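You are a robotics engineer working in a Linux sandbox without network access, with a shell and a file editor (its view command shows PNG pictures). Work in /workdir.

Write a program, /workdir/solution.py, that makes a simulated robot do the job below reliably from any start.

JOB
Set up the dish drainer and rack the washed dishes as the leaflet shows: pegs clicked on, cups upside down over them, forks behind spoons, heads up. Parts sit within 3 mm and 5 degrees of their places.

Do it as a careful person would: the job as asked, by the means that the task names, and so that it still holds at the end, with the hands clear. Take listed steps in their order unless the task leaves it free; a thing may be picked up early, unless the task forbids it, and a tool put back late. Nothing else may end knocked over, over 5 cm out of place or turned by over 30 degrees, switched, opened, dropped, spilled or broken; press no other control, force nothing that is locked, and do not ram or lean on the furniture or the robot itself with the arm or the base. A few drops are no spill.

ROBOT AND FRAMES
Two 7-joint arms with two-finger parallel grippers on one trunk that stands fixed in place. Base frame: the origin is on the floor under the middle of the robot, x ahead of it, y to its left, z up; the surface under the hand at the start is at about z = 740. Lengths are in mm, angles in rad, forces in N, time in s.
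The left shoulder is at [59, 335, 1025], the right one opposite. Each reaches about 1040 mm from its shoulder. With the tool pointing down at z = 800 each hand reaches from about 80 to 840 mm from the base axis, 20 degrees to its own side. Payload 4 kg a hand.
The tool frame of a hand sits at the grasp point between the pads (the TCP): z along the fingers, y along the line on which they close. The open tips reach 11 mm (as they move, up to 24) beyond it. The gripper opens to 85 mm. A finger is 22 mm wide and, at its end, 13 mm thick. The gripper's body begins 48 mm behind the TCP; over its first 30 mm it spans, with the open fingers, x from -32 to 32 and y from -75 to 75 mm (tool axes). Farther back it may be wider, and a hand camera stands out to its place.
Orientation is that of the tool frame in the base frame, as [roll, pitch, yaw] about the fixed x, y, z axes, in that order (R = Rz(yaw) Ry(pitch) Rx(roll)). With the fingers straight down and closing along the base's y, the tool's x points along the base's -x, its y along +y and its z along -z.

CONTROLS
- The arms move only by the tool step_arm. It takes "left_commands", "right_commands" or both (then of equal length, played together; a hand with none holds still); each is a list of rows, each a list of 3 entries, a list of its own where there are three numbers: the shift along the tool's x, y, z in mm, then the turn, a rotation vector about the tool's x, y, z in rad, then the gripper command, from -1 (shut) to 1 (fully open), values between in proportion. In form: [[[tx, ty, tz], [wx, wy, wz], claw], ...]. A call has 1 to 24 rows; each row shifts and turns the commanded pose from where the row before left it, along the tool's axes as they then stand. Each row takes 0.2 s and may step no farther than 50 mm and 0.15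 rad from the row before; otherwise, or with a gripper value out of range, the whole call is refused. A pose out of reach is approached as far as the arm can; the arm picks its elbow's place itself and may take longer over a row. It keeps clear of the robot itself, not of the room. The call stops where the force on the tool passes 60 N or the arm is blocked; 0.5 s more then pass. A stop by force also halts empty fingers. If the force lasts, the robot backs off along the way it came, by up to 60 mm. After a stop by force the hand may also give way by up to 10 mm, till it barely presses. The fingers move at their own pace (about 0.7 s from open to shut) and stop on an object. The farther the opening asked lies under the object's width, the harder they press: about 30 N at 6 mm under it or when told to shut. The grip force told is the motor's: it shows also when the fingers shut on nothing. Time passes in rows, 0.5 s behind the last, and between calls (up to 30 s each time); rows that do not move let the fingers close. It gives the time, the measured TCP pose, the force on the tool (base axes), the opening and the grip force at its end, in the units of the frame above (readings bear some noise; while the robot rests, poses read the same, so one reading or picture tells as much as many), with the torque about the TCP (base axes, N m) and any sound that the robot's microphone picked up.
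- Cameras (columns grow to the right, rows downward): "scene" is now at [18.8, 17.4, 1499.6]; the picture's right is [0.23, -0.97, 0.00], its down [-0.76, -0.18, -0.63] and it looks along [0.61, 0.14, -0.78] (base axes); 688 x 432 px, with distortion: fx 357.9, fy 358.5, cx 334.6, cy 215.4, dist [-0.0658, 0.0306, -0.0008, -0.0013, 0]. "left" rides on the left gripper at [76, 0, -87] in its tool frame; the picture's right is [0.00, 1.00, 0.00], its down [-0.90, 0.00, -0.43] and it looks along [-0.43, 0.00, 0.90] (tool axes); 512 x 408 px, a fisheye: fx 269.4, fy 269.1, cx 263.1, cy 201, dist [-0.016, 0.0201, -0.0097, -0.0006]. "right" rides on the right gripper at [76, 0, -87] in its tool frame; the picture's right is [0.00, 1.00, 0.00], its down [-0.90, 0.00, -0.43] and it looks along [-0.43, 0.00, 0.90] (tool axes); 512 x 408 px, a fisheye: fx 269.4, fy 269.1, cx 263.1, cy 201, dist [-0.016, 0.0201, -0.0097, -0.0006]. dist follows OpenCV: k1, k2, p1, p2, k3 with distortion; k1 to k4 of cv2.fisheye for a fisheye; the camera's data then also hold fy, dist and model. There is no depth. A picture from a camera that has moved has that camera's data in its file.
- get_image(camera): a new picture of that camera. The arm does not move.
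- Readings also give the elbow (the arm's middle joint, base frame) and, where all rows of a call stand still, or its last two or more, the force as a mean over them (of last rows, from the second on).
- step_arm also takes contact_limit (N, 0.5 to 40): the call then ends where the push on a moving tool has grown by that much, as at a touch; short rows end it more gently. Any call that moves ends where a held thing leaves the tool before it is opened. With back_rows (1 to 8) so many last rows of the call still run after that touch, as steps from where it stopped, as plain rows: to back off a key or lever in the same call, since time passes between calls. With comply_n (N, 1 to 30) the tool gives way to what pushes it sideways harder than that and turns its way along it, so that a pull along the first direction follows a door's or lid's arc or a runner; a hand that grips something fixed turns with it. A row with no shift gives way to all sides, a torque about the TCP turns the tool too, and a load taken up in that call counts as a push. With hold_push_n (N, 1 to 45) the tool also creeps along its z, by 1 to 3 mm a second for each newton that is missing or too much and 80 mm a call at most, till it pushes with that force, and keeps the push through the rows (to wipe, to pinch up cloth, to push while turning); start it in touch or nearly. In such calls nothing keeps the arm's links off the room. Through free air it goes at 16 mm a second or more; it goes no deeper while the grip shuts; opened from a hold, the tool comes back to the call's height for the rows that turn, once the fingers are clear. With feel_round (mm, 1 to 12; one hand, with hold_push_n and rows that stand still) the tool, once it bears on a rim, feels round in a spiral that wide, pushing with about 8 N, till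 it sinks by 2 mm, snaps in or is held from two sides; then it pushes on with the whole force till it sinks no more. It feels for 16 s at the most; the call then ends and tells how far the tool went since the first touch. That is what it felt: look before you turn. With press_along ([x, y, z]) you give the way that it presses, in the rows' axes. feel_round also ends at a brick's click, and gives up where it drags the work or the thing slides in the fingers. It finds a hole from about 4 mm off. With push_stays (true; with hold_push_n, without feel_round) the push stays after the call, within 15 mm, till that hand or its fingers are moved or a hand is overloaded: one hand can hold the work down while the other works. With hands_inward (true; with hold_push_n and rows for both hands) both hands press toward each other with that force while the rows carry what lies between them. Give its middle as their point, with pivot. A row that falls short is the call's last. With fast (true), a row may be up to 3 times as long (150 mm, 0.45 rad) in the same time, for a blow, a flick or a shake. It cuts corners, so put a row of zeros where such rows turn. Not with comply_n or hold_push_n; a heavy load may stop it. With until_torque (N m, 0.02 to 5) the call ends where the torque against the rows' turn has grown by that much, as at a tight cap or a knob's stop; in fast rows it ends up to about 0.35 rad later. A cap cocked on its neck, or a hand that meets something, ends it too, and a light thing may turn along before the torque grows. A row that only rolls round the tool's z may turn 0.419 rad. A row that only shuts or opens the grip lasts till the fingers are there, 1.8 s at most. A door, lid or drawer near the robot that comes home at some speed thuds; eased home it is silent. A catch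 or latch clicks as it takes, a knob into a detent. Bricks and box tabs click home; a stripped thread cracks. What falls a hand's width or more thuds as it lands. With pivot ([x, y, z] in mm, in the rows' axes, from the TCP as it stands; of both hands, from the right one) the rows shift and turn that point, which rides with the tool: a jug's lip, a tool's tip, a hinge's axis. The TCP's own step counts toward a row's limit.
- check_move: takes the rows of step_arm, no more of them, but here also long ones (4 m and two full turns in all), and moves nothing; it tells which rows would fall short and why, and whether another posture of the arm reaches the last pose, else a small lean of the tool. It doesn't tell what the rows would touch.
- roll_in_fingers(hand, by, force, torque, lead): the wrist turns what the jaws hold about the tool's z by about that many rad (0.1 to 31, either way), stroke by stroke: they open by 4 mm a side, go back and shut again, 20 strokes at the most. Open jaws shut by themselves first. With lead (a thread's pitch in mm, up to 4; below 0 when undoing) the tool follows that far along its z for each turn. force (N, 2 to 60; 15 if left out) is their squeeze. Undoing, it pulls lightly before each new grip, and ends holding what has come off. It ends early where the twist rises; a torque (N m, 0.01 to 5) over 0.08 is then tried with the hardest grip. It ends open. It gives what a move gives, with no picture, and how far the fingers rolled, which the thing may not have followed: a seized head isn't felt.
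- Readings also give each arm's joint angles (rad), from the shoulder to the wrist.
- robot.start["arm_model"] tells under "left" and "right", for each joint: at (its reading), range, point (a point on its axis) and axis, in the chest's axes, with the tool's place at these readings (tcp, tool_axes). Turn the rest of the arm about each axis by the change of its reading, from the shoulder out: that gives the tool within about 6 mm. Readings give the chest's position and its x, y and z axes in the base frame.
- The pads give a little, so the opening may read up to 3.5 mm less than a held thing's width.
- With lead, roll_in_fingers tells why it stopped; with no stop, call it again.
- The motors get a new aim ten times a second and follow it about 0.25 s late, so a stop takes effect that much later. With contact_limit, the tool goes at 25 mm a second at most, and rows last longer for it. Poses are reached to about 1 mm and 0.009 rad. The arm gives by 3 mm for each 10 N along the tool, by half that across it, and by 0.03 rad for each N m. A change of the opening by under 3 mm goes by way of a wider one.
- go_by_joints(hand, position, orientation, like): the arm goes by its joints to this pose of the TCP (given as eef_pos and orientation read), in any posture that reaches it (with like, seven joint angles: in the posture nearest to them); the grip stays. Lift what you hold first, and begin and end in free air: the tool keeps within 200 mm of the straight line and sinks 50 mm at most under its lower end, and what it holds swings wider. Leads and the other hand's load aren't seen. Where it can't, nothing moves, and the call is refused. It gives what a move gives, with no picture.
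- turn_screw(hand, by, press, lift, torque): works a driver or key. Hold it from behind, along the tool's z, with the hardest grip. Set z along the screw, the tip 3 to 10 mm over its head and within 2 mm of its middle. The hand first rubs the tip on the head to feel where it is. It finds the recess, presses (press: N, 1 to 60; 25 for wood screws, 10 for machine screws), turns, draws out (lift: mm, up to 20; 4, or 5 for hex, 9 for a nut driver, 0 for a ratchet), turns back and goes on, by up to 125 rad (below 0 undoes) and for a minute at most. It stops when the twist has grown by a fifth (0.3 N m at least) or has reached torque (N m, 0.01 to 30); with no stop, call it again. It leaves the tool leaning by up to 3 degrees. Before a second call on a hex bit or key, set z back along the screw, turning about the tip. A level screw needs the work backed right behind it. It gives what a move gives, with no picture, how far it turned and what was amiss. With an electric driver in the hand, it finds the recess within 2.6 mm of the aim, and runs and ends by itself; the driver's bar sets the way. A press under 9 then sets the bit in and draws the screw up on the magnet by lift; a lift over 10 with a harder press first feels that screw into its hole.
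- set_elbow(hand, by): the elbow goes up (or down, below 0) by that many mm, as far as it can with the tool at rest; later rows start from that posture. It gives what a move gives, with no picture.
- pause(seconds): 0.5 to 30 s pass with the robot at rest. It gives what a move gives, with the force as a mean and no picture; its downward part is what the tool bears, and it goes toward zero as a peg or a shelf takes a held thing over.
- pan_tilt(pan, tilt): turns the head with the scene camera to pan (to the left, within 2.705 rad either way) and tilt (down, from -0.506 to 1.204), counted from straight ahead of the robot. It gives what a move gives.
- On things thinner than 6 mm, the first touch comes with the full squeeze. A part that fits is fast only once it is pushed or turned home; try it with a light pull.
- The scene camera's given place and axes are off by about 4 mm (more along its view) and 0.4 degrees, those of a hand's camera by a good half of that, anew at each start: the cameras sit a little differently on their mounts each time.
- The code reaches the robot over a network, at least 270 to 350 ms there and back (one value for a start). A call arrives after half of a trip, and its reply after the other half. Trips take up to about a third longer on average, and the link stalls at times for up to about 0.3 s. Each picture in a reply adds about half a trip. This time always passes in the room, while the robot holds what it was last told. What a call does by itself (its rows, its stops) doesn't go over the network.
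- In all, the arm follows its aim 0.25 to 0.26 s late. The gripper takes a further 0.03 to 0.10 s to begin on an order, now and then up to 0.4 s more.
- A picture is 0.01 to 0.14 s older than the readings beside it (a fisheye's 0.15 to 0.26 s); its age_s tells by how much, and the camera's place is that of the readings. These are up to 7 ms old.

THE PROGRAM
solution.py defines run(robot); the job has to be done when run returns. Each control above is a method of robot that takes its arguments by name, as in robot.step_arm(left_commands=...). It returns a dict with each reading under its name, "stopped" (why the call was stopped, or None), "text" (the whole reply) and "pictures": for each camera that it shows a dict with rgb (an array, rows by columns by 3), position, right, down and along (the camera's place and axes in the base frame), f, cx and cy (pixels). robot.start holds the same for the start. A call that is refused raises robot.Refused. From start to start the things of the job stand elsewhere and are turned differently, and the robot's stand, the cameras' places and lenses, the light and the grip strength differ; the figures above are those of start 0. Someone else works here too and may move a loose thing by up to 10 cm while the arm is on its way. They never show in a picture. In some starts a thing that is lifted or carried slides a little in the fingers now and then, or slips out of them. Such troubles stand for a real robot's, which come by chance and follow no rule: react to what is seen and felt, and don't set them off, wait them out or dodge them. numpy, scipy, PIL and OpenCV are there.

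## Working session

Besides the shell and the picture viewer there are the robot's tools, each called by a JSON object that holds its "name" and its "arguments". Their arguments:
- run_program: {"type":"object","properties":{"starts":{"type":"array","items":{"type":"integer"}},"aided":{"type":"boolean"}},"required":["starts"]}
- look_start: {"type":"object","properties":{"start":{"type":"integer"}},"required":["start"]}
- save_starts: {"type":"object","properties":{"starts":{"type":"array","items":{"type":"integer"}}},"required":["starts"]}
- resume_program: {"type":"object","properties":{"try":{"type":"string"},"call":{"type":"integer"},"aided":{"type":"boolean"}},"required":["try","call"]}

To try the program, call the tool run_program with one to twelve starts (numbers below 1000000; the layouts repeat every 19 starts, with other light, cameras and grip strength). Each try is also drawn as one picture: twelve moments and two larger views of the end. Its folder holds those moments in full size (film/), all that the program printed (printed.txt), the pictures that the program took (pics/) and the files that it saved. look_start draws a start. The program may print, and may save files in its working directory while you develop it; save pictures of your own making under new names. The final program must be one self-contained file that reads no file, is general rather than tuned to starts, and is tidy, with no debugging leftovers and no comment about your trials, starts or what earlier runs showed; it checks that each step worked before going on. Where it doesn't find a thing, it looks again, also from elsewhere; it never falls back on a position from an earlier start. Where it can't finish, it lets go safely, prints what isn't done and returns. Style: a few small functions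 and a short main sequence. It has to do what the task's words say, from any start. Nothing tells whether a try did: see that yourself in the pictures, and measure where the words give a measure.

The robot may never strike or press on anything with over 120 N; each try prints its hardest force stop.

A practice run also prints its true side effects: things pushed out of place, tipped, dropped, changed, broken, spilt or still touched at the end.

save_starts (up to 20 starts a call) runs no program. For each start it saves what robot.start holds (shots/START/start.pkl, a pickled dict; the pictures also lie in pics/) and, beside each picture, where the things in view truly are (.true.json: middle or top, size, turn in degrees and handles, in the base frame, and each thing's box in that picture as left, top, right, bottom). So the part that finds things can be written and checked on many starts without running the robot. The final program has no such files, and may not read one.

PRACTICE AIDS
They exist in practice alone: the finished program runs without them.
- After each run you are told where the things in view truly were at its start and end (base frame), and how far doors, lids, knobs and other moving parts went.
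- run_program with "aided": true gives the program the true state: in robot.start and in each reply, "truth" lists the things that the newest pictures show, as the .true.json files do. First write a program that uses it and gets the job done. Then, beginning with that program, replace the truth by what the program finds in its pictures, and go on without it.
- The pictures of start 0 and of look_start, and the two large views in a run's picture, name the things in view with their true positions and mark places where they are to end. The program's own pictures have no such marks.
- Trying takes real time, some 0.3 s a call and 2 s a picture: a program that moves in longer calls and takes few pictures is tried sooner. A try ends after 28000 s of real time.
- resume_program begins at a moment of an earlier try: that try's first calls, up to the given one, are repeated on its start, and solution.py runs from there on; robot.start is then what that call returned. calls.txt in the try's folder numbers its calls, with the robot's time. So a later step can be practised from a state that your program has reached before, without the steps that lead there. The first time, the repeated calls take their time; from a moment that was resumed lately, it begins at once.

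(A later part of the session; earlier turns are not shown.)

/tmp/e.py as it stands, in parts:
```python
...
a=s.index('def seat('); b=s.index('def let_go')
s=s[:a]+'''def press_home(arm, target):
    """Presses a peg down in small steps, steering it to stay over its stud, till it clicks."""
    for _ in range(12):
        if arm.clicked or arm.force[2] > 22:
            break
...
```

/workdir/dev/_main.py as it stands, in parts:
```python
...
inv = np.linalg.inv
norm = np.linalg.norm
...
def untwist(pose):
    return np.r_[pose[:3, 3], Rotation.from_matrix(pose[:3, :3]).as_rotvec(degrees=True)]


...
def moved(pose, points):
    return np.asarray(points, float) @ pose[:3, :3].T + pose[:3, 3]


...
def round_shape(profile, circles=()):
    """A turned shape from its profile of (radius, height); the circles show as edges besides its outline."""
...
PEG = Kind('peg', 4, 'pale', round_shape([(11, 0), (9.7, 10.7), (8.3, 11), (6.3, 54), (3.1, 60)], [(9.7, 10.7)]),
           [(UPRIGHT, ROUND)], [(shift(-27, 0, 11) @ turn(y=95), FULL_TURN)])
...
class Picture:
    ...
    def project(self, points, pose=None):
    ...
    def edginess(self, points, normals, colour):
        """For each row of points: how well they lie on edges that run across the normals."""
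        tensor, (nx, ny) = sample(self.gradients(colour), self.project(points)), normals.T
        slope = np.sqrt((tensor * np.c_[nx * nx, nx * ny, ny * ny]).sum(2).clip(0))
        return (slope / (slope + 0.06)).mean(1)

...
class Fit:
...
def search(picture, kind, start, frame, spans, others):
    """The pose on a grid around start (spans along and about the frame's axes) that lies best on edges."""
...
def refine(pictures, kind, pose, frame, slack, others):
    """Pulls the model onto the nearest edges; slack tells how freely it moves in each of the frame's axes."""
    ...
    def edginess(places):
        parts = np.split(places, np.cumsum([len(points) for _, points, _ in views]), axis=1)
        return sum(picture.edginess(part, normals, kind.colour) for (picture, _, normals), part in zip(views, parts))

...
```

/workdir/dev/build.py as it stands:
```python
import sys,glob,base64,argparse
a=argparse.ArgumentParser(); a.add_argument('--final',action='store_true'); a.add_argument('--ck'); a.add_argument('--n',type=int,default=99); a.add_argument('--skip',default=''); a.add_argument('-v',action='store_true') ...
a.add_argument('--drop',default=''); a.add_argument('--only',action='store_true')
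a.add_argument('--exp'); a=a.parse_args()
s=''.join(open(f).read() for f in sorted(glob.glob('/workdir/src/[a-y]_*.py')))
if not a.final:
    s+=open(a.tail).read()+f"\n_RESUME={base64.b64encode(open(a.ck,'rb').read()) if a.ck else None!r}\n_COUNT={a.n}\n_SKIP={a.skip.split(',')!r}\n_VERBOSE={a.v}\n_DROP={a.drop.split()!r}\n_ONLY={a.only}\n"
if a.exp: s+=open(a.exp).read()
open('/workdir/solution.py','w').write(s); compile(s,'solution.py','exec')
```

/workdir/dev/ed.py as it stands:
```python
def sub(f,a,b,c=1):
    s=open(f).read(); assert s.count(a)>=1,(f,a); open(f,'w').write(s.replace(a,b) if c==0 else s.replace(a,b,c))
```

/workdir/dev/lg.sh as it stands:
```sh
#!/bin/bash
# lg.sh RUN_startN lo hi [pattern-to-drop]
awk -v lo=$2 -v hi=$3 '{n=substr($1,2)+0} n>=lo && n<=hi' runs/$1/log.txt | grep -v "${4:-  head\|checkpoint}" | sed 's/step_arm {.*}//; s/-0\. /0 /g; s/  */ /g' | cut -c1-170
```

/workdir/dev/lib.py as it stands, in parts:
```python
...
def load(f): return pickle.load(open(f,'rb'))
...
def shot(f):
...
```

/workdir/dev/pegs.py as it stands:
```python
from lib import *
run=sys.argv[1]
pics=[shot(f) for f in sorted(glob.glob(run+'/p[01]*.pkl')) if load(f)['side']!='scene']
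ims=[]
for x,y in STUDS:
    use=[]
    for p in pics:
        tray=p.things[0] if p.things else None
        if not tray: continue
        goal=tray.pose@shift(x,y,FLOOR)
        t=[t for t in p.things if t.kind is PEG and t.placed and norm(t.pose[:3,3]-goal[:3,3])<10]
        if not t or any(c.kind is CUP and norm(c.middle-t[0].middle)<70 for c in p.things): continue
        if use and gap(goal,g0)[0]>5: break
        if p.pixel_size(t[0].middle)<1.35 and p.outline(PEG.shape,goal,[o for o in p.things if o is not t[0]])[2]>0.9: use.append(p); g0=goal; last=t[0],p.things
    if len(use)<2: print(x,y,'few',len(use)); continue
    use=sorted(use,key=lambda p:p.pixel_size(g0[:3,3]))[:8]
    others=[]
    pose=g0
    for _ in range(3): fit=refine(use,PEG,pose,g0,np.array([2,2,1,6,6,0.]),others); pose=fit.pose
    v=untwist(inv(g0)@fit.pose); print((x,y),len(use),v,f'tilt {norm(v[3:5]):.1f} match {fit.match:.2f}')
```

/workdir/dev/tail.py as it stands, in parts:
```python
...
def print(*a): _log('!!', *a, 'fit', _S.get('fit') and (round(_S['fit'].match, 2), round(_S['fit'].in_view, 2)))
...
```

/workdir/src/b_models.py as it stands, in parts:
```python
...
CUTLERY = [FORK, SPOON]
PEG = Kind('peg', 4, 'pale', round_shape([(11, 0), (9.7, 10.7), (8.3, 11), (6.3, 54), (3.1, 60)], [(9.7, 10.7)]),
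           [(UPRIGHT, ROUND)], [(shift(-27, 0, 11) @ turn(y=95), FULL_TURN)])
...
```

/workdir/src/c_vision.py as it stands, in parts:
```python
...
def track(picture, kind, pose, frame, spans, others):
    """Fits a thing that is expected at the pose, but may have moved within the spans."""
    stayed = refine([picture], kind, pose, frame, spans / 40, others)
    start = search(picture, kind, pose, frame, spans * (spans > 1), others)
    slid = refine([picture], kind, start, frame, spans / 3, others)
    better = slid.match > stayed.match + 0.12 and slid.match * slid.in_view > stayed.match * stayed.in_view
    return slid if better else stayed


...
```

View /workdir/out/a.png

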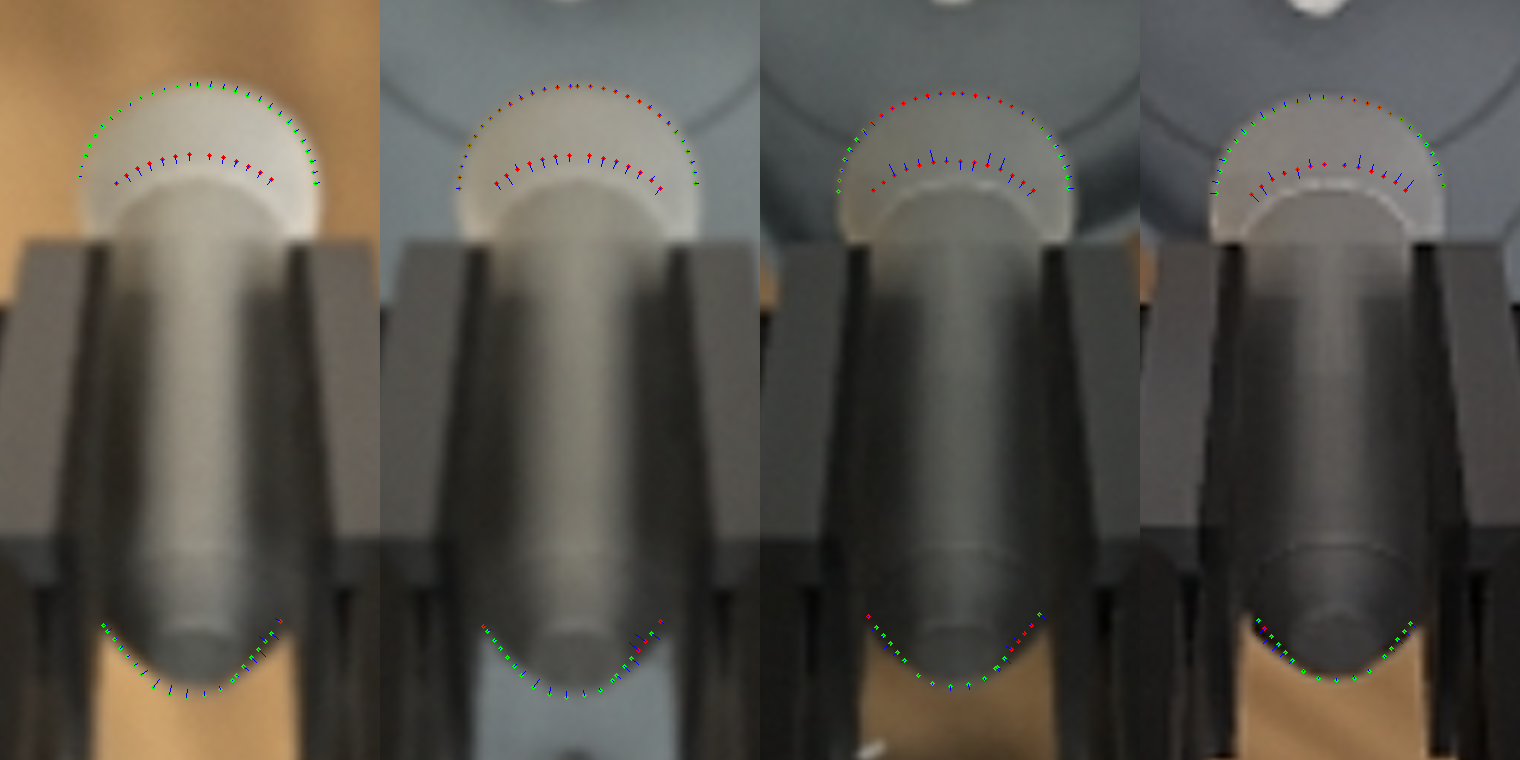

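```bash
cd /workdir && cat > /tmp/pg3.py <<'E'
import sys; sys.path.insert(0,'dev')
from lib import *
import _main as M
pics=[]
for f in sorted(glob.glob('runs/02[1347]_start*/p0*.pkl')):
    d=load(f)
    if d['side']=='scene' or not any(a[3] is not None and d['state']['things'][a[3]][0]=='peg' for a in d['state']['arms']): continue
    p=shot(f)
    if p.load: p.f=f; pics.append(p)
pickle.dump([p.f for p in pics],open('/tmp/pegpics.pkl','wb'))
base=round_shape([(11, 0), (9.7, 10.7), (8.3, 11), (6.3, 54), (3.1, 60)])
good=[p for p in pics if '_take' in p.rec['where'] or 'take' in p.rec['where']]
print(len(pics),len(good))
S=np.zeros((9,9))
for p in good:
    k=replace(PEG,shape=base); pose=refine([p],k,p.load.pose,p.rec['tool'],np.array([1,.3,.3,0,1,0]),[]).pose
    e=moved(inv(pose),p.eye); a0=np.arctan2(e[1],e[0]); a=a0+np.radians(np.linspace(-55,55,15))
    for i,r in enumerate(np.arange(7,9.1,.25)):
        for j,z in enumerate(np.arange(10,14.1,.5)):
            P=moved(pose,np.c_[r*np.cos(a),r*np.sin(a),a*0+z]); px=p.project(P); t=np.gradient(px,axis=0); N=t[:,::-1]*(1,-1)/norm(t,axis=1,keepdims=True)
            S[i,j]+=p.edginess(P[None],N,'pale')[0]/len(good)
print(np.arange(10,14.1,.5)); print(np.c_[np.arange(7,9.1,.25),S*100].round(1))
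E
python /tmp/pg3.py
```

```text
95 37
[10.  10.5 11.  11.5 12.  12.5 13.  13.5 14. ]
[[ 7.  29.3 30.  29.6 28.  24.7 20.2 15.8 12.6 11. ]
 [ 7.2 27.1 29.3 30.2 30.1 28.3 24.9 20.5 16.4 13.4]
 [ 7.5 23.2 26.8 29.3 30.5 30.5 28.5 25.  20.9 17.1]
 [ 7.8 18.4 23.  26.7 29.4 30.9 30.7 28.6 25.2 21.5]
 [ 8.  14.1 18.2 22.7 26.6 29.6 31.  30.7 28.5 25.5]
 [ 8.2 11.3 13.9 17.6 22.3 26.5 29.5 30.9 30.4 28.5]
 [ 8.5 11.  11.3 13.7 17.3 22.1 26.4 29.4 30.6 30.2]
 [ 8.8 11.5 11.2 11.4 13.5 17.1 22.  26.3 29.1 30.3]
 [ 9.  11.6 11.7 11.3 11.5 13.2 17.1 21.9 26.  28.6]]
```

```bash
cd /workdir && python - <<'E'
import sys; sys.path.insert(0,'dev')
from ed import sub
sub('src/b_models.py','(9.7, 10.7), (8.3, 11), (6.3, 54), (3.1, 60)], [(9.7, 10.7)])','(9.6, 12), (8, 12.7), (6.3, 54), (3.1, 60)], [(8, 12.7)])')
E
cat > /tmp/pg4.py <<'E'
import sys; sys.path.insert(0,'dev')
from lib import *
last=None; out=[]
for f in load('/tmp/pegpics.pkl'):
    p=shot(f); t=p.load; oth=[o for o in p.things if o is not t]; fr=p.rec['tool']; spans=np.array([9,.5,9,.5,12,.5])
    if 'take' in p.rec['where'] or '_take' in p.rec['where']: held=p.held; out.append('\n'+f[5:-4]+':')
    pose=fr@held
    st=refine([p],PEG,pose,fr,spans/40,oth); sl=refine([p],PEG,search(p,PEG,pose,fr,spans*(spans>1),oth),fr,spans/3,oth)
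    better = sl.match > st.match + 0.12 and sl.match * sl.in_view > st.match * st.in_view
    v=untwist(inv(fr)@sl.pose@inv(pose)@fr)
    out.append(f'{st.match:.2f}/{sl.match:.2f}'+(f' SLID({v[0]:.1f},{v[2]:.1f},{v[4]:.1f})' if better else f'({v[4]:.0f})'))
print(*out)
E
python /tmp/pg4.py
```

```text
021_start0/p0096: 0.93/0.93(-0) 0.79/0.74(-10) 0.93/0.93(1) 0.10/0.33 SLID(-3.9,-6.0,-9.2) 0.03/0.77 SLID(-1.5,10.9,-15.0) 0.01/0.74 SLID(-1.4,11.2,-15.5) 
021_start0/p0138: 0.90/0.93(-1) 0.84/0.86(-0) 0.94/0.94(-0) 
021_start0/p0169: 0.87/0.92(1) 0.76/0.82(1) 0.87/0.90(1) 
021_start0/p0197: 0.93/0.97(-0) 0.90/0.92(-0) 
021_start0/p0223: 0.96/0.96(-0) 0.90/0.89(-0) 
021_start3/p0126: 0.73/0.78(-0) 0.63/0.63(0) 
021_start3/p0151: 0.81/0.82(0) 0.61/0.68(-0) 
021_start3/p0176: 0.83/0.80(1) 0.47/0.61(-11) 0.81/0.80(0) 0.46/0.61 SLID(-0.6,-0.9,-11.6) 0.81/0.80(0) 0.42/0.61 SLID(-0.6,-0.9,-11.6) 0.80/0.83(0) 0.83/0.89(-0) 0.82/0.90(-1) 
021_start3/p0217: 0.79/0.80(-0) 0.72/0.73(-0) 
021_start3/p0243: 0.75/0.78(1) 
021_start5/p0101: 0.87/0.83(0) 0.80/0.78(0) 
021_start5/p0127: 0.79/0.82(-0) 0.73/0.70(-0) 
021_start5/p0152: 0.82/0.83(-1) 0.74/0.76(-1) 
021_start5/p0184: 0.88/0.90(-0) 0.68/0.76(-0) 
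023_start4/p0059: 0.90/0.91(0) 
023_start4/p0243: 0.84/0.92(1) 
023_start9/p0079: 0.86/0.88(-0) 
023_start9/p0290: 0.79/0.78(0) 
024_start1/p0110: 0.78/0.78(-0) 0.57/0.57(1) 
024_start1/p0139: 0.87/0.89(0) 0.80/0.73(1) 
024_start5/p0110: 0.84/0.90(-0) 0.82/0.86(-0) 
024_start5/p0139: 0.84/0.87(-0) 0.81/0.86(0) 
024_start5/p0170: 0.81/0.83(-0) 0.79/0.78(-0) 
024_start5/p0199: 0.87/0.91(-1) 0.79/0.79(-0) 
027_start0/p0150: 0.90/0.93(-0) 0.78/0.74(-10) 
027_start0/p0181: 0.91/0.93(-0) 
027_start0/p0209: 0.82/0.89(0) 0.81/0.89(-0) 
027_start0/p0236: 0.88/0.88(-0) 0.91/0.90(-0) 
027_start0/p0266: 0.70/0.87 SLID(1.0,-0.1,-0.1) 0.79/0.87(0) 
027_start1/p0113: 0.76/0.78(1) 0.54/0.56(0) 
027_start1/p0145: 0.81/0.82(1) 0.48/0.50(-0) 0.74/0.76(1) 0.51/0.51(-0) 
027_start1/p0183: 0.79/0.80(1) 0.48/0.54(-10) 
027_start1/p0211: 0.82/0.88(1) 0.57/0.67(-0) 0.80/0.87(1) 0.07/0.22 SLID(-4.7,-9.0,-6.0) 0.00/0.49 SLID(-4.8,-4.6,-8.2) 0.00/0.44 SLID(-8.7,-8.2,-0.3) 
027_start1/p0285: 0.78/0.89(2) 0.75/0.72(-12) 0.78/0.86(0) 0.75/0.81(-1) 
027_start1/p0330: 0.58/0.68(0) 0.55/0.58(-10) 0.70/0.80(0) 0.68/0.77(0) 
027_start1/p0377: 0.52/0.61(-1) 0.53/0.58(-11) 0.69/0.79(0) 0.66/0.77(0) 
027_start1/p0422: 0.78/0.80(-1) 0.76/0.76(-8) 0.80/0.80(-1) 0.79/0.81(-1)
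```

```bash
cd /workdir && python - <<'E'
import sys; sys.path.insert(0,'dev')
from ed import sub
sub('src/c_vision.py','''    better = slid.match > stayed.match + 0.12 and slid.match * slid.in_view > stayed.match * stayed.in_view
    return slid if better else stayed''','''    return slid if slid.match * min(slid.in_view / max(stayed.in_view, 0.01), 1) > stayed.match + 0.12 else stayed''')
E
ls runs/027_start1/ck*; python dev/build.py --ck runs/027_start1/ck0099.pkl --n 4
```

```text
runs/027_start1/ck0038.pkl
runs/027_start1/ck0068.pkl
runs/027_start1/ck0099.pkl
runs/027_start1/ck0131.pkl
runs/027_start1/ck0170.pkl
runs/027_start1/ck0198.pkl
```

{"name": "resume_program", "arguments": {"try": "027_start1", "call": 99}}

```text
start 1: the program ran to its end; ended at 604 s after 167 calls; force stops 0; side effects: none; picture: runs/028_start1/film.png
truly, at the start (base frame, mm): dish drainer middle [594.0, 82.0, 752.0], turned -89.0 degrees; plate rack middle [360.0, 201.0, 778.0], turned -87.0 degrees; small plate middle [408.0, 380.0, 752.0], turned -170.0 degrees; small plate middle [382.0, 575.0, 752.0], turned 15.0 degrees; small plate middle [576.0, 341.0, 752.0], turned -87.0 degrees; small plate middle [616.0, 519.0, 752.0], turned 82.0 degrees; juice cup middle [541.0, -147.0, 776.0], turned -150.0 degrees; juice cup middle [560.0, -245.0, 776.0], turned -106.0 degrees; juice cup middle [539.0, -358.0, 776.0], turned -91.0 degrees; juice cup middle [705.0, -335.0, 776.0], turned -58.0 degrees; cutlery holder middle [668.0, -186.0, 779.0], turned 87.0 degrees; fork middle [374.0, -168.0, 758.0], turned 102.0 degrees; fork middle [399.0, -291.0, 758.0], turned 102.0 degrees; fork middle [408.0, -332.0, 758.0], turned 102.0 degrees; spoon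 middle [382.0, -209.0, 758.0], turned 102.0 degrees; spoon middle [391.0, -250.0, 758.0], turned 102.0 degrees
truly, at the end (base frame, mm): dish drainer middle [594.0, 81.0, 752.0], turned -89.0 degrees; plate rack middle [641.0, 156.0, 786.0], turned 91.0 degrees; small plate middle [408.0, 380.0, 752.0], turned -170.0 degrees; small plate middle [382.0, 575.0, 752.0], turned 15.0 degrees; small plate middle [576.0, 341.0, 752.0], turned -87.0 degrees; small plate middle [616.0, 519.0, 752.0], turned 82.0 degrees; juice cup middle [541.0, -147.0, 776.0], turned -150.0 degrees; juice cup middle [560.0, -245.0, 776.0], turned -106.0 degrees; juice cup middle [539.0, -358.0, 776.0], turned -91.0 degrees; juice cup middle [705.0, -335.0, 776.0], turned -58.0 degrees; cutlery holder middle [644.0, -4.0, 787.0], turned 92.0 degrees; fork middle [374.0, -168.0, 758.0], turned 102.0 degrees; fork middle [399.0, -291.0, 758.0], turned 102.0 degrees; fork middle [408.0, -332.0, 758.0], turned 102.0 degrees; spoon middle [382.0, -209.0, 758.0], turned 102.0 degrees; spoon middle [391.0, -250.0, 758.0], turned 102.0 degrees
[266 604s] FINISHED
```

```bash
cd /workdir && dev/lg.sh 028_start1 96 330 '  head\|checkpoint\|review\|host\|closed'; python dev/pegs.py runs/028_start1
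```

```text
[100 0s] PLAN peg@[421. 55. 770.] left grasp 0 cost 0.7 None 6s
[114 308s] load [ 0.1 0. 0.1 0 0.1 0 ] match 0.73 view 0.32 open 14.4
[118 314s] load [ 0. 0. 0. 0 0. 0.] match 0.52 view 0.32 open 14.4
[118 314s] stud [-0.4 0.1]
[124 328s] touch left at [524.8 200.1 801.2] rel [ 0 0 -11.3 0.1 0 0 ] F [ 1.2 -0.6 -3.2] open 14.4
[125 329s] ~ [] (([0 , 0 , 5.7]), ([ 0. , -0.1, 0.2]))
[126 330s] ~ [] (([ 0.1, 0 , 5.6]), ([-0.9, 1.5, 3.5]))
[127 331s] ~ [] (([ 0.1, 0 , 5.6]), ([-0.8, -0.3, 3.6]))
[128 333s] ~ [] (([ 0.2, 0 , 4.8]), ([-1.9, -0.2, 6.6]))
[129 334s] ~ [] (([-0.2, 0.2, 4.3]), ([-1.1, 0.5, 6.8]))
[130 335s] ~ [] (([ 0.3, -0.1, 3.9]), ([-1.4, -0.2, 7.7]))
[131 336s] ~ [] (([ 1. , -0.6, 3.4]), ([-1.4, 0.8, 10.5]))
[132 338s] ~ [] (([ 0.8, -0.6, 3.2]), ([-1.5, -0.1, 10.2]))
[133 339s] ~ [] (([ 0.7, -0.5, 1. ]), ([-0.1, -0.8, 7.9]))
[134 340s] ~ ['heard: snap'] (([ 0.6, -0.4, 0. ]), ([-0.2, -0.6, 8.4]))
[134 340s] seat True calls 14 to [ 0.6 -0.5 0.1] 0.2deg F [-0.2 -0.6 8.4]
[143 362s] place [ 1.9 -0.2 0. 1.5 -0.1 0 ] match 0.69 view 0.90 dr [-1.3 0.3 0.1]
[143 362s] PLAN peg@[339. 88. 770.] left grasp 0 cost 0.8 None 7s
[157 389s] load [ 0.1 0. 0.1 0 0.1 0. ] match 0.79 view 0.34 open 14.6
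[161 396s] load [ 0.1 0. 0. 0 0.1 0. ] match 0.48 view 0.34 open 14.6
[161 396s] stud [-0.4 0.3]
[165 408s] touch left at [527.1 119.8 799.9] rel [ 0.3 -0.2 -10.5 -0.2 0.1 0 ] F [ 1.4 -0.5 -4.4] open 14.6
[166 409s] ~ [] (([-0.2, 0.4, 5.1]), ([-0.3, 0.9, 0.3]))
[167 410s] ~ [] (([-0.1, 0.4, 5.1]), ([-0.5, 0.3, 2.2]))
[168 411s] ~ [] (([-0.1, 0.2, 5.1]), ([-0.8, 1.3, 5.2]))
[169 413s] ~ [] (([-0.1, 0.3, 4.9]), ([-1.3, 0.4, 5. ]))
[170 414s] ~ [] (([-0.1, 0.3, 4.5]), ([-0.8, 1.6, 6.9]))
[171 415s] ~ [] (([-0.2, 0.1, 3.9]), ([-1.4, 0.6, 8.1]))
[172 416s] ~ [] (([ 0.1, -0.8, 3.6]), ([-0.6, 1.7, 9.4]))
[173 418s] ~ [] (([ 0.2, -1.1, 3.3]), ([-1.7, 0.9, 9.8]))
[174 419s] ~ ['heard: snap'] (([ 0.2, -0.9, 0.5]), ([-1.3, -0.2, 8.3]))
[174 419s] seat True calls 11 to [ 0.2 -0.9 0.6] 0.2deg F [-1.3 -0.2 8.3]
[179 426s] place [ 0.2 -0.2 0 2.7 0.5 0 ] match 0.61 view 1.00 dr [-0.3 0.6 0.6]
[179 426s] PLAN peg@[449. -28. 770.] left grasp 0 cost 0.9 None 8s
[193 456s] load [-0.5 0.1 1.5 -0.1 1. 0 ] match 0.81 view 0.34 open 14.7
[197 463s] load [ 0. 0. 0. 0 0 0.] match 0.58 view 0.33 open 14.7
[197 463s] stud [-0.4 0.1]
[203 476s] touch left at [529.1 40.3 800.6] rel [ -0.6 -0.2 -10.2 -0.3 0.3 -0.1] F [ 0.5 -0.5 -3.2] open 14.7
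[204 478s] ~ [] (([-0.2, -0.1, 4.2]), ([-0.4, -0.2, -0.8]))
[205 479s] ~ [] (([-0.1, -0.3, 4.2]), ([-0.9, 2.6, 1.6]))
[206 480s] ~ [] (([-0.1, -0.2, 4.2]), ([-1.6, 1.3, 3.9]))
[207 482s] ~ [] (([-0.1, -0.2, 3.8]), ([-2.2, 2.2, 7.2]))
[208 483s] ~ [] (([-0.1, -0.3, 3.6]), ([-2.8, 2.6, 6.8]))
[209 484s] ~ [] (([ 0.1, -0.4, 3.2]), ([-2.1, 1.6, 7.9]))
[210 485s] ~ [] (([ 0.4, -0.7, 2.6]), ([-3.5, 2.7, 9.3]))
[211 487s] ~ [] (([ 0.4, -0.6, 2. ]), ([-2.3, 1.4, 9.4]))
[212 488s] ~ ['heard: snap'] (([ 0.3, -0.6, -0.9]), ([-1. , 1.8, 7.5]))
[212 488s] seat True calls 13 to [ 0.4 -0.7 -0.7] 0.3deg F [-1. 1.8 7.5]
[221 507s] place [ 1.9 0.1 0 -0.5 0.3 0 ] match 0.61 view 1.00 dr [-1.8 -0.1 -0.7]
[221 507s] PLAN peg@[340. -47. 770.] right grasp 0 cost 1.1 None 5s
[235 546s] load [ 0. 0. 0 0 0.1 0. ] match 0.86 view 0.33 open 14.8
[239 553s] load [ 0. 0. 0 0 0. 0.] match 0.60 view 0.33 open 14.8
[239 553s] stud [-1. 0.6]
[244 565s] touch right at [530.4 -40.5 800.3] rel [ 0.1 -0.1 -11.3 -0.2 0.3 0 ] F [ 1.3 1.8 -4.2] open 14.8
[245 566s] ~ [] (([0.2, 0.2, 5.9]), ([-0.3, -0.1, 0.1]))
[246 567s] ~ [] (([0.2, 0.2, 5.9]), ([0. , 0.1, 2.4]))
[247 569s] ~ [] (([0.2, 0.2, 5.9]), ([-1.9, -0.7, 3.9]))
[248 570s] ~ [] (([0.2, 0.1, 5.5]), ([-2.3, 0.6, 5.6]))
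[249 571s] ~ [] (([0.3, 0.4, 5.2]), ([-1.4, 0.7, 6.7]))
[250 572s] ~ [] (([0.1, 0.3, 4.8]), ([-1. , -0.6, 7.7]))
[251 574s] ~ [] (([0.3, 0.2, 4.2]), ([-2.4, -0.1, 9.2]))
[252 575s] ~ [] (([0.4, 0.1, 4. ]), ([-1. , 0.7, 9.3]))
[253 576s] ~ [] (([0.3, 0.2, 1.9]), ([-0.6, -0.2, 7.9]))
[254 577s] ~ ['heard: snap'] (([0.1, 0.5, 0.6]), ([0.8, 0.8, 8.7]))
[254 577s] seat True calls 13 to [0.1 0.5 0.4] 0.6deg F [0.8 0.8 8.7]
[259 584s] place [-1.1 0.1 0 0.1 -0.3 0. ] match 0.73 view 1.00 dr [0.2 1.2 0.4]
[259 584s] CLEAR [(None, 26.6, ([ 199.9, 559.8, 1080.1])), (None, 26.7, ([530.4, -40.6, 838.2]))]
[266 604s] FINISHED
(-66.0, 120) 2 [-0.58  0.87  0.53  2.65  0.9  -0.  ] tilt 2.8 match 0.60
(-66.0, 40) 2 [-0.47  0.27  0.63  0.99  0.02 -0.  ] tilt 1.0 match 0.80
-66.0 -40 few 1
-66.0 -120 few 0
```

```bash
cd /workdir && wc -l src/*.py && cat src/g_job.py
```

```text
  189 src/a_geometry.py
  158 src/b_models.py
  448 src/c_vision.py
  156 src/d_arm.py
  283 src/e_plan.py
  233 src/f_scene.py
  329 src/g_job.py
 1796 total


# ---------------------------------------------------------------- handling

@dataclass
class Step:
    """Things of a kind go to places on their host. way_in leads there by offsets,
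    play is how far above or below its place a thing may meet its seat, sway is how it may
    shift and lean there once it is let go, and beyond the tolerance (mm, degrees) it is put in anew."""
    kind: Kind
    host: Kind
    places: list
    way_in: list
    play: float
    sway: tuple
    tolerance: tuple


def offset(up, left=0, back=0, roll=0, pitch=0):
    return np.array([back, left, up, roll, pitch, 0])


PAST_HEADS = [offset(105, -4, -100, 7, 25), offset(95, -4, roll=7), offset(78, -4, roll=7), offset(40, -1, roll=7), offset(18)]
STEPS = [
    Step(RACK, DRAINER, [RACK_PLACE], [offset(25), offset(8)], 2.5, (5, 5, 0, 0, 0, 3), (2.8, 2.5)),
    Step(HOLDER, DRAINER, [HOLDER_PLACE], [offset(35), offset(19)], 4, (5, 5, 0, 0, 0, 3), (2.8, 2.5)),
    Step(PEG, DRAINER, [shift(x, y, FLOOR) for x, y in STUDS], [offset(65), offset(13)], 3, (2, 2, 0, 5, 5, 0), (5, 15)),
    Step(PLATE, RACK, [shift(0, y + 12, 72) @ turn(x=90) for y in (48, 16, -16, -48)],
         [offset(110, 4), offset(72, 4), offset(46, 4), offset(34)], 14, (3, 5, 0, 6, 0, 0), (9, 12)),
    Step(FORK, HOLDER, [shift(x, y, 3) for x, y in CELLS[:3]], PAST_HEADS, 10, (0, 0, 0, 10, 9, 0), (9, 15)),
    Step(SPOON, HOLDER, [shift(x, y, 3) for x, y in CELLS[3:]], PAST_HEADS, 10, (0, 0, 0, 10, 9, 0), (9, 15)),
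    Step(CUP, DRAINER, [shift(x, y, FLOOR) @ CUP_OVER for x, y in STUDS[::-1]], [offset(75), offset(8)],
         6, (12, 12, 0, 0, 0, 0), (2.5, 4)),
]
ROUND_ABOUT = sorted(itertools.product((0, -1.7, 1.7), repeat=2), key=norm)


def nearest_like(kind, pose, goal):
    """Of the poses in which the thing looks the same, the one nearest to the goal."""
    if kind in TURNED:
        return pose @ turn(z=heading(inv(pose) @ goal))
    return min((pose @ symmetry for symmetry in symmetries(kind)), key=lambda option: gap(option, goal)[1])


def hold_for(scene, arm, thing, pose, grip, hand, extra=(), lift=70.0):
    hold = best_hold(arm, thing.kind, pose, grip, hand, scene.others(thing) + list(extra), lift)
    if hold.cost == np.inf:
        raise Trouble(f'no room for the {arm.side} hand at the {thing.kind.name}')
    return hold


def inspect(scene, arm, thing):
    """Looks at the thing and its neighbours; they must still be there, and be what they seemed."""
    kind, count, picture = thing.kind, len(scene.things), arm.look()
    near = [other for other in scene.loose() if other is thing or norm(other.middle - thing.middle) < 170 and not other.fallen]
    review(scene, picture, sorted(near, key=lambda other: norm(other.middle - thing.middle)))
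    if len(scene.things) < count:
        find_things(picture, GROUPS, scene.things)
    if len(scene.things) < count or thing not in scene.things or thing.kind is not kind:
        raise Trouble(f'things have changed round the {kind.name}')


def close_on(arm, thing, grasp, target):
    """Goes gently to the target and shuts the fingers, which bring the thing to their middle and square to themselves."""
    if not arm.glide(target, touch=6):
        arm.go(target, within=1, touch=6)
    elif gap(arm.pose, target)[0] < 4:
        arm.glide(shift(z=1.5) @ arm.pose)
    else:
        raise Trouble(f'the fingers met something on their way to the {thing.kind.name}')
    slide = untwist(inv(arm.pose) @ nearest_like(thing.kind, thing.pose, arm.pose @ inv(grasp.pose)) @ grasp.pose)
    arm.jaws(0)
    if not max(grasp.width - 5, 1) < arm.opening < grasp.width + 4:
        raise Trouble(f'the fingers missed the {thing.kind.name}')
    arm.load, arm.held = thing, twist(slide * (1, 0, 1, 0, 1, 0)) @ inv(grasp.pose)


def take(scene, arm, thing, grasp):
    hold = hold_for(scene, arm, thing, thing.pose, grasp.pose, grasp.taking)
    arm.open_for(grasp)
    ready = hold.pose @ shift(z=-BACK_OFF)
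    travel(arm, raised(arm, ready, max(OVERHEAD - height_of([(arm.shape, ready)]), 0)), scene.things, hold.joints)
    inspect(scene, arm, thing)
    hold = hold_for(scene, arm, thing, thing.pose, grasp.pose, grasp.taking)
    travel(arm, hold.pose @ shift(z=-BACK_OFF), scene.things, hold.joints)
    inspect(scene, arm, thing)
    target = nearest_like(thing.kind, thing.pose, hold.pose @ inv(grasp.pose)) @ grasp.pose
    arm.go(target @ shift(z=-25), within=1)
    close_on(arm, thing, grasp, target)
    arm.go(shift(z=40) @ arm.pose)
    check_load(scene, arm, arm.look())


def check_load(scene, arm, picture):
    """Finds how the thing sits in the fingers now."""
    thing = arm.load
    spans = np.array([9, 1, 9, 18, 0, 0] if thing.kind is PLATE else [9, 0.5, 9, 0.5, 12, 0.5])
    fit = track(picture, thing.kind, thing.pose, arm.pose, spans, scene.others(thing))
    if fit.match < 0.45:
        fit = track(picture, thing.kind, thing.pose, arm.pose, spans * (1.7, 1, 1.7, 1.5, 3, 1), scene.others(thing))
    if arm.opening < 1 or fit.match < 0.3:
        raise Trouble(f'the {thing.kind.name} does not sit in the fingers as it should')
    thing.pose, arm.held = fit.pose, inv(arm.pose) @ fit.pose


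def press_home(arm, target):
    """Presses a peg down in small steps, steering it to stay over its stud, till it clicks."""
    for _ in range(12):
        if arm.clicked or arm.force[2] > 22:
            break
        x, y, _ = (target - arm.pose)[:3, 3] / 2
        arm.step([[((x, y, -1.2) @ arm.pose[:3, :3]).tolist(), [0, 0, 0], arm.claw], arm.still])


def seat(arm, above, target, step, attempt):
    """Lowers the thing till it stands, and tells whether it is home.
    On the rim of a frame or stud, later attempts try round about."""
    for x, y in ROUND_ABOUT[:1 + 4 * attempt * (step.kind in (RACK, HOLDER, PEG))]:
        arm.go(shift(x, y) @ above, within=0.6)
        arm.clicked = False
        if not arm.glide(shift(x, y, -step.play - 3) @ target, touch=4):
            break
        if step.kind is PEG and arm.pose[2, 3] < target[2, 3] + 7.5:
            press_home(arm, shift(x, y) @ target)
            return arm.clicked
        if arm.pose[2, 3] < target[2, 3] + step.play:
            return True
    return False


def let_go(arm):
    arm.load = None
    arm.jaws(arm.grasp.release)
    arm.go(arm.pose @ shift(z=-BACK_OFF), stride=15)


def put(scene, arm, step, place):
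    """Brings what the arm holds to the place on the step's host and lets it go."""
    thing, host = arm.load, scene.the(step.host)

    def way_in():
        hold = hold_for(scene, arm, thing, host.pose @ place, inv(arm.held), arm.grasp.leaving)
        frame = host.pose @ shift(*place[:3, 3])
        return [nudged(hold.pose, frame, vector) for vector in step.way_in + [offset(0)]], hold

    attempts = itertools.count()
    for _ in range(7):
        path, hold = way_in()
        travel(arm, path[0], scene.things, hold.joints)
        picture, before = arm.look(), thing.pose
        check_load(scene, arm, picture)
        if not follow_drainer(scene, picture) and drainer_has_moved(scene, scene.head_picture(arm=arm)):
            continue
        if gap(before, thing.pose)[0] > 8 or gap(before, thing.pose)[1] > 4:
            continue
        if step.kind is PEG:
            follow_stud(scene, picture, place)
        path, hold = way_in()
        travel(arm, path[0], scene.things, hold.joints)
        seated = not any(arm.glide(pose, touch=6) for pose in path[1:-1]) and seat(arm, *path[-2:], step, next(attempts))
        if arm.opening < 1:
            raise Trouble(f'the {thing.kind.name} has left the fingers')
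        if (not drainer_has_moved(scene, scene.head_picture(arm=arm)) or step.kind is PEG) and seated:
            return let_go(arm)
        arm.go(shift(z=path[0][2, 3] - arm.pose[2, 3]) @ arm.pose, stride=15)
    raise Trouble(f'the {thing.kind.name} does not go into its place')


def set_down(scene, arm, stop):
    """Stands what the arm holds on the table."""
    thing = arm.load
    for height in (60, 25):
        hold = hold_for(scene, arm, thing, stop, inv(arm.held), arm.grasp.leaving)
        travel(arm, shift(z=height) @ hold.pose, scene.things, hold.joints)
        with contextlib.suppress(Trouble):
            check_load(scene, arm, arm.look())
    arm.glide(shift(z=-20) @ hold.pose, touch=4)
    let_go(arm)


def hand_over(scene, giver, taker, grasp, stop):
    thing = giver.load
    give = hold_for(scene, giver, thing, stop, inv(giver.held), giver.grasp.leaving, lift=0)
    travel(giver, give.pose, scene.things, give.joints)
    check_load(scene, giver, giver.look())
    hand = hand_as_thing(giver.grasp.leaving, giver.pose)
    hold = hold_for(scene, taker, thing, thing.pose, grasp.pose, grasp.taking, [hand], lift=0)
    taker.open_for(grasp)
    travel(taker, hold.pose @ shift(z=-90), scene.things + [hand], hold.joints)
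    taker.go(hold.pose @ shift(z=-35), within=1)
    close_on(taker, thing, grasp, hold.pose)
    let_go(giver)
    giver.go(giver.pose @ shift(z=-50))
    park(scene, giver)


def check_place(scene, arm, thing, step, place):
    """Finds how the thing that was let go stands at its place, if need be from elsewhere."""
    host = scene.the(step.host)
    for azimuth in (None, 0, 50, -50):
        with contextlib.suppress(Trouble):
            if azimuth is not None:
                travel(arm, view_of(arm, thing.middle, azimuth, 40, 270), scene.things)
            picture = arm.look()
            follow_drainer(scene, picture)
            frame = host.pose @ shift(*place[:3, 3])
            fit = track(picture, thing.kind, host.pose @ place, frame, np.array(step.sway), scene.others(thing))
            if fit.match > (0.72 if step.kind in (RACK, HOLDER) else 0.5) and fit.in_view > 0.2:
                thing.pose = fit.pose
                return
    raise Trouble(f'the {thing.kind.name} is not in its place')


def deliver(scene, step, place):
    """Moves a thing of the step's kind to the place, or to a stop on its way there. What lies in the way goes first."""
    goal = scene.the(step.host).pose @ place
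    if not any(thing.kind is step.kind for thing in scene.loose()):
        sweep(scene, step.kind)
    candidates = [thing for thing in scene.loose() if thing.kind is step.kind]
    choices = ([thing for thing in candidates if overlap(thing, Thing(step.kind, goal))],
               [thing for thing in candidates if thing.fallen], candidates)
    plan = next(filter(None, (plan_for(scene, choice, goal) for choice in choices if choice)), None)
    if not plan:
        raise Trouble(f'there is no {step.kind.name} that can be brought to its place')
    thing, arm = plan.thing, plan.arm
    scene.handled = thing
    park(scene, *[other for other in scene.arms if other is not arm])
    take(scene, arm, thing, plan.grasp)
    if plan.taker:
        hand_over(scene, arm, *plan.taker, plan.stop)
        arm = plan.taker[0]
    elif plan.stop is not None:
        set_down(scene, arm, plan.stop)
        return recover(scene)
    put(scene, arm, step, place)
    check_place(scene, arm, thing, step, place)


def is_filled(scene, step, place, leeway):
    """Whether a thing stands in the place; that thing then counts as placed."""
    goal = scene.the(step.host).pose @ place
    for thing in scene.loose():
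        miss = gap(nearest_like(thing.kind, thing.pose, goal), goal)
        if thing.kind is step.kind and (np.subtract(miss, step.tolerance) < leeway).all():
            thing.placed = True
            return True
    return False


def resting_place(scene, arm):
    thing, others = arm.load, scene.others(arm.load)
    for height in (0, 10, 25):
        for stops in itertools.islice(free_stands(thing.kind, others, scene.spots, thing.middle), 25):
            for stop in shift(z=height) @ np.array(stops):
                if best_hold(arm, thing.kind, stop, inv(arm.held), arm.grasp.leaving, others).cost < 10:
                    return stop
    raise Trouble(f'there is no room to set the {thing.kind.name} down')


def clear_hands(scene):
    """Sets down what the hands still hold and takes them out of the way."""
    for arm in sorted(scene.arms, key=lambda arm: arm.load is not None):
        arm.wait(3)
        if arm.load and arm.opening < 1.5:
            scene.lose(arm.load)
            arm.load = None
        if arm.load:
            set_down(scene, arm, resting_place(scene, arm))
        elif arm.grasp and clearance(bodies_at(arm, arm.pose), scene.things) < 25:
            arm.jaws(arm.grasp.opening)
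            arm.glide(arm.pose @ shift(z=-BACK_OFF), touch=10)
        park(scene, arm)
        arm.jaws(85)


def recover(scene):
    """Clears the hands and finds all things anew, above all the one that was handled last."""
    clear_hands(scene)
    if scene.handled in scene.loose():
        scene.lose(scene.handled)
    survey(scene)


def fill(scene, step, place):
    """Gets a thing to the place, beginning anew after trouble."""
    troubled = False
    for attempt in range(10):
        try:
            if troubled:
                recover(scene)
            else:
                deliver(scene, step, place)
            troubled = False
            if is_filled(scene, step, place, attempt / 3):
                return
        except Trouble as trouble:
            print(f'Trying again: {trouble}.')
            troubled = True
    raise Trouble(f'a {step.kind.name} could not be put in its place')


def prepare(scene):
    park(scene, *scene.arms)
    for attempts_left in (2, 1, 0):
        try:
            scene.things.clear()
            calibrate(scene, find_drainer(scene))
            break
        except Trouble:
            if not attempts_left:
                raise
    survey(scene)
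    scene.things.append(cutlery_rest(scene.things))
    scene.spots = table_spots(scene.things)


def run(robot):
    scene = Scene(robot)
    to_do = [(step, place) for step in STEPS for place in step.places]
    try:
        prepare(scene)
        while to_do:
            fill(scene, *to_do[0])
            del to_do[0]
        print('The drainer is set up and the dishes are racked.')
    except Trouble as trouble:
        print(f'Stopped: {trouble}. Not in place: {", ".join(step.kind.name for step, _ in to_do)}.')
    with contextlib.suppress(Trouble):
        clear_hands(scene)
```

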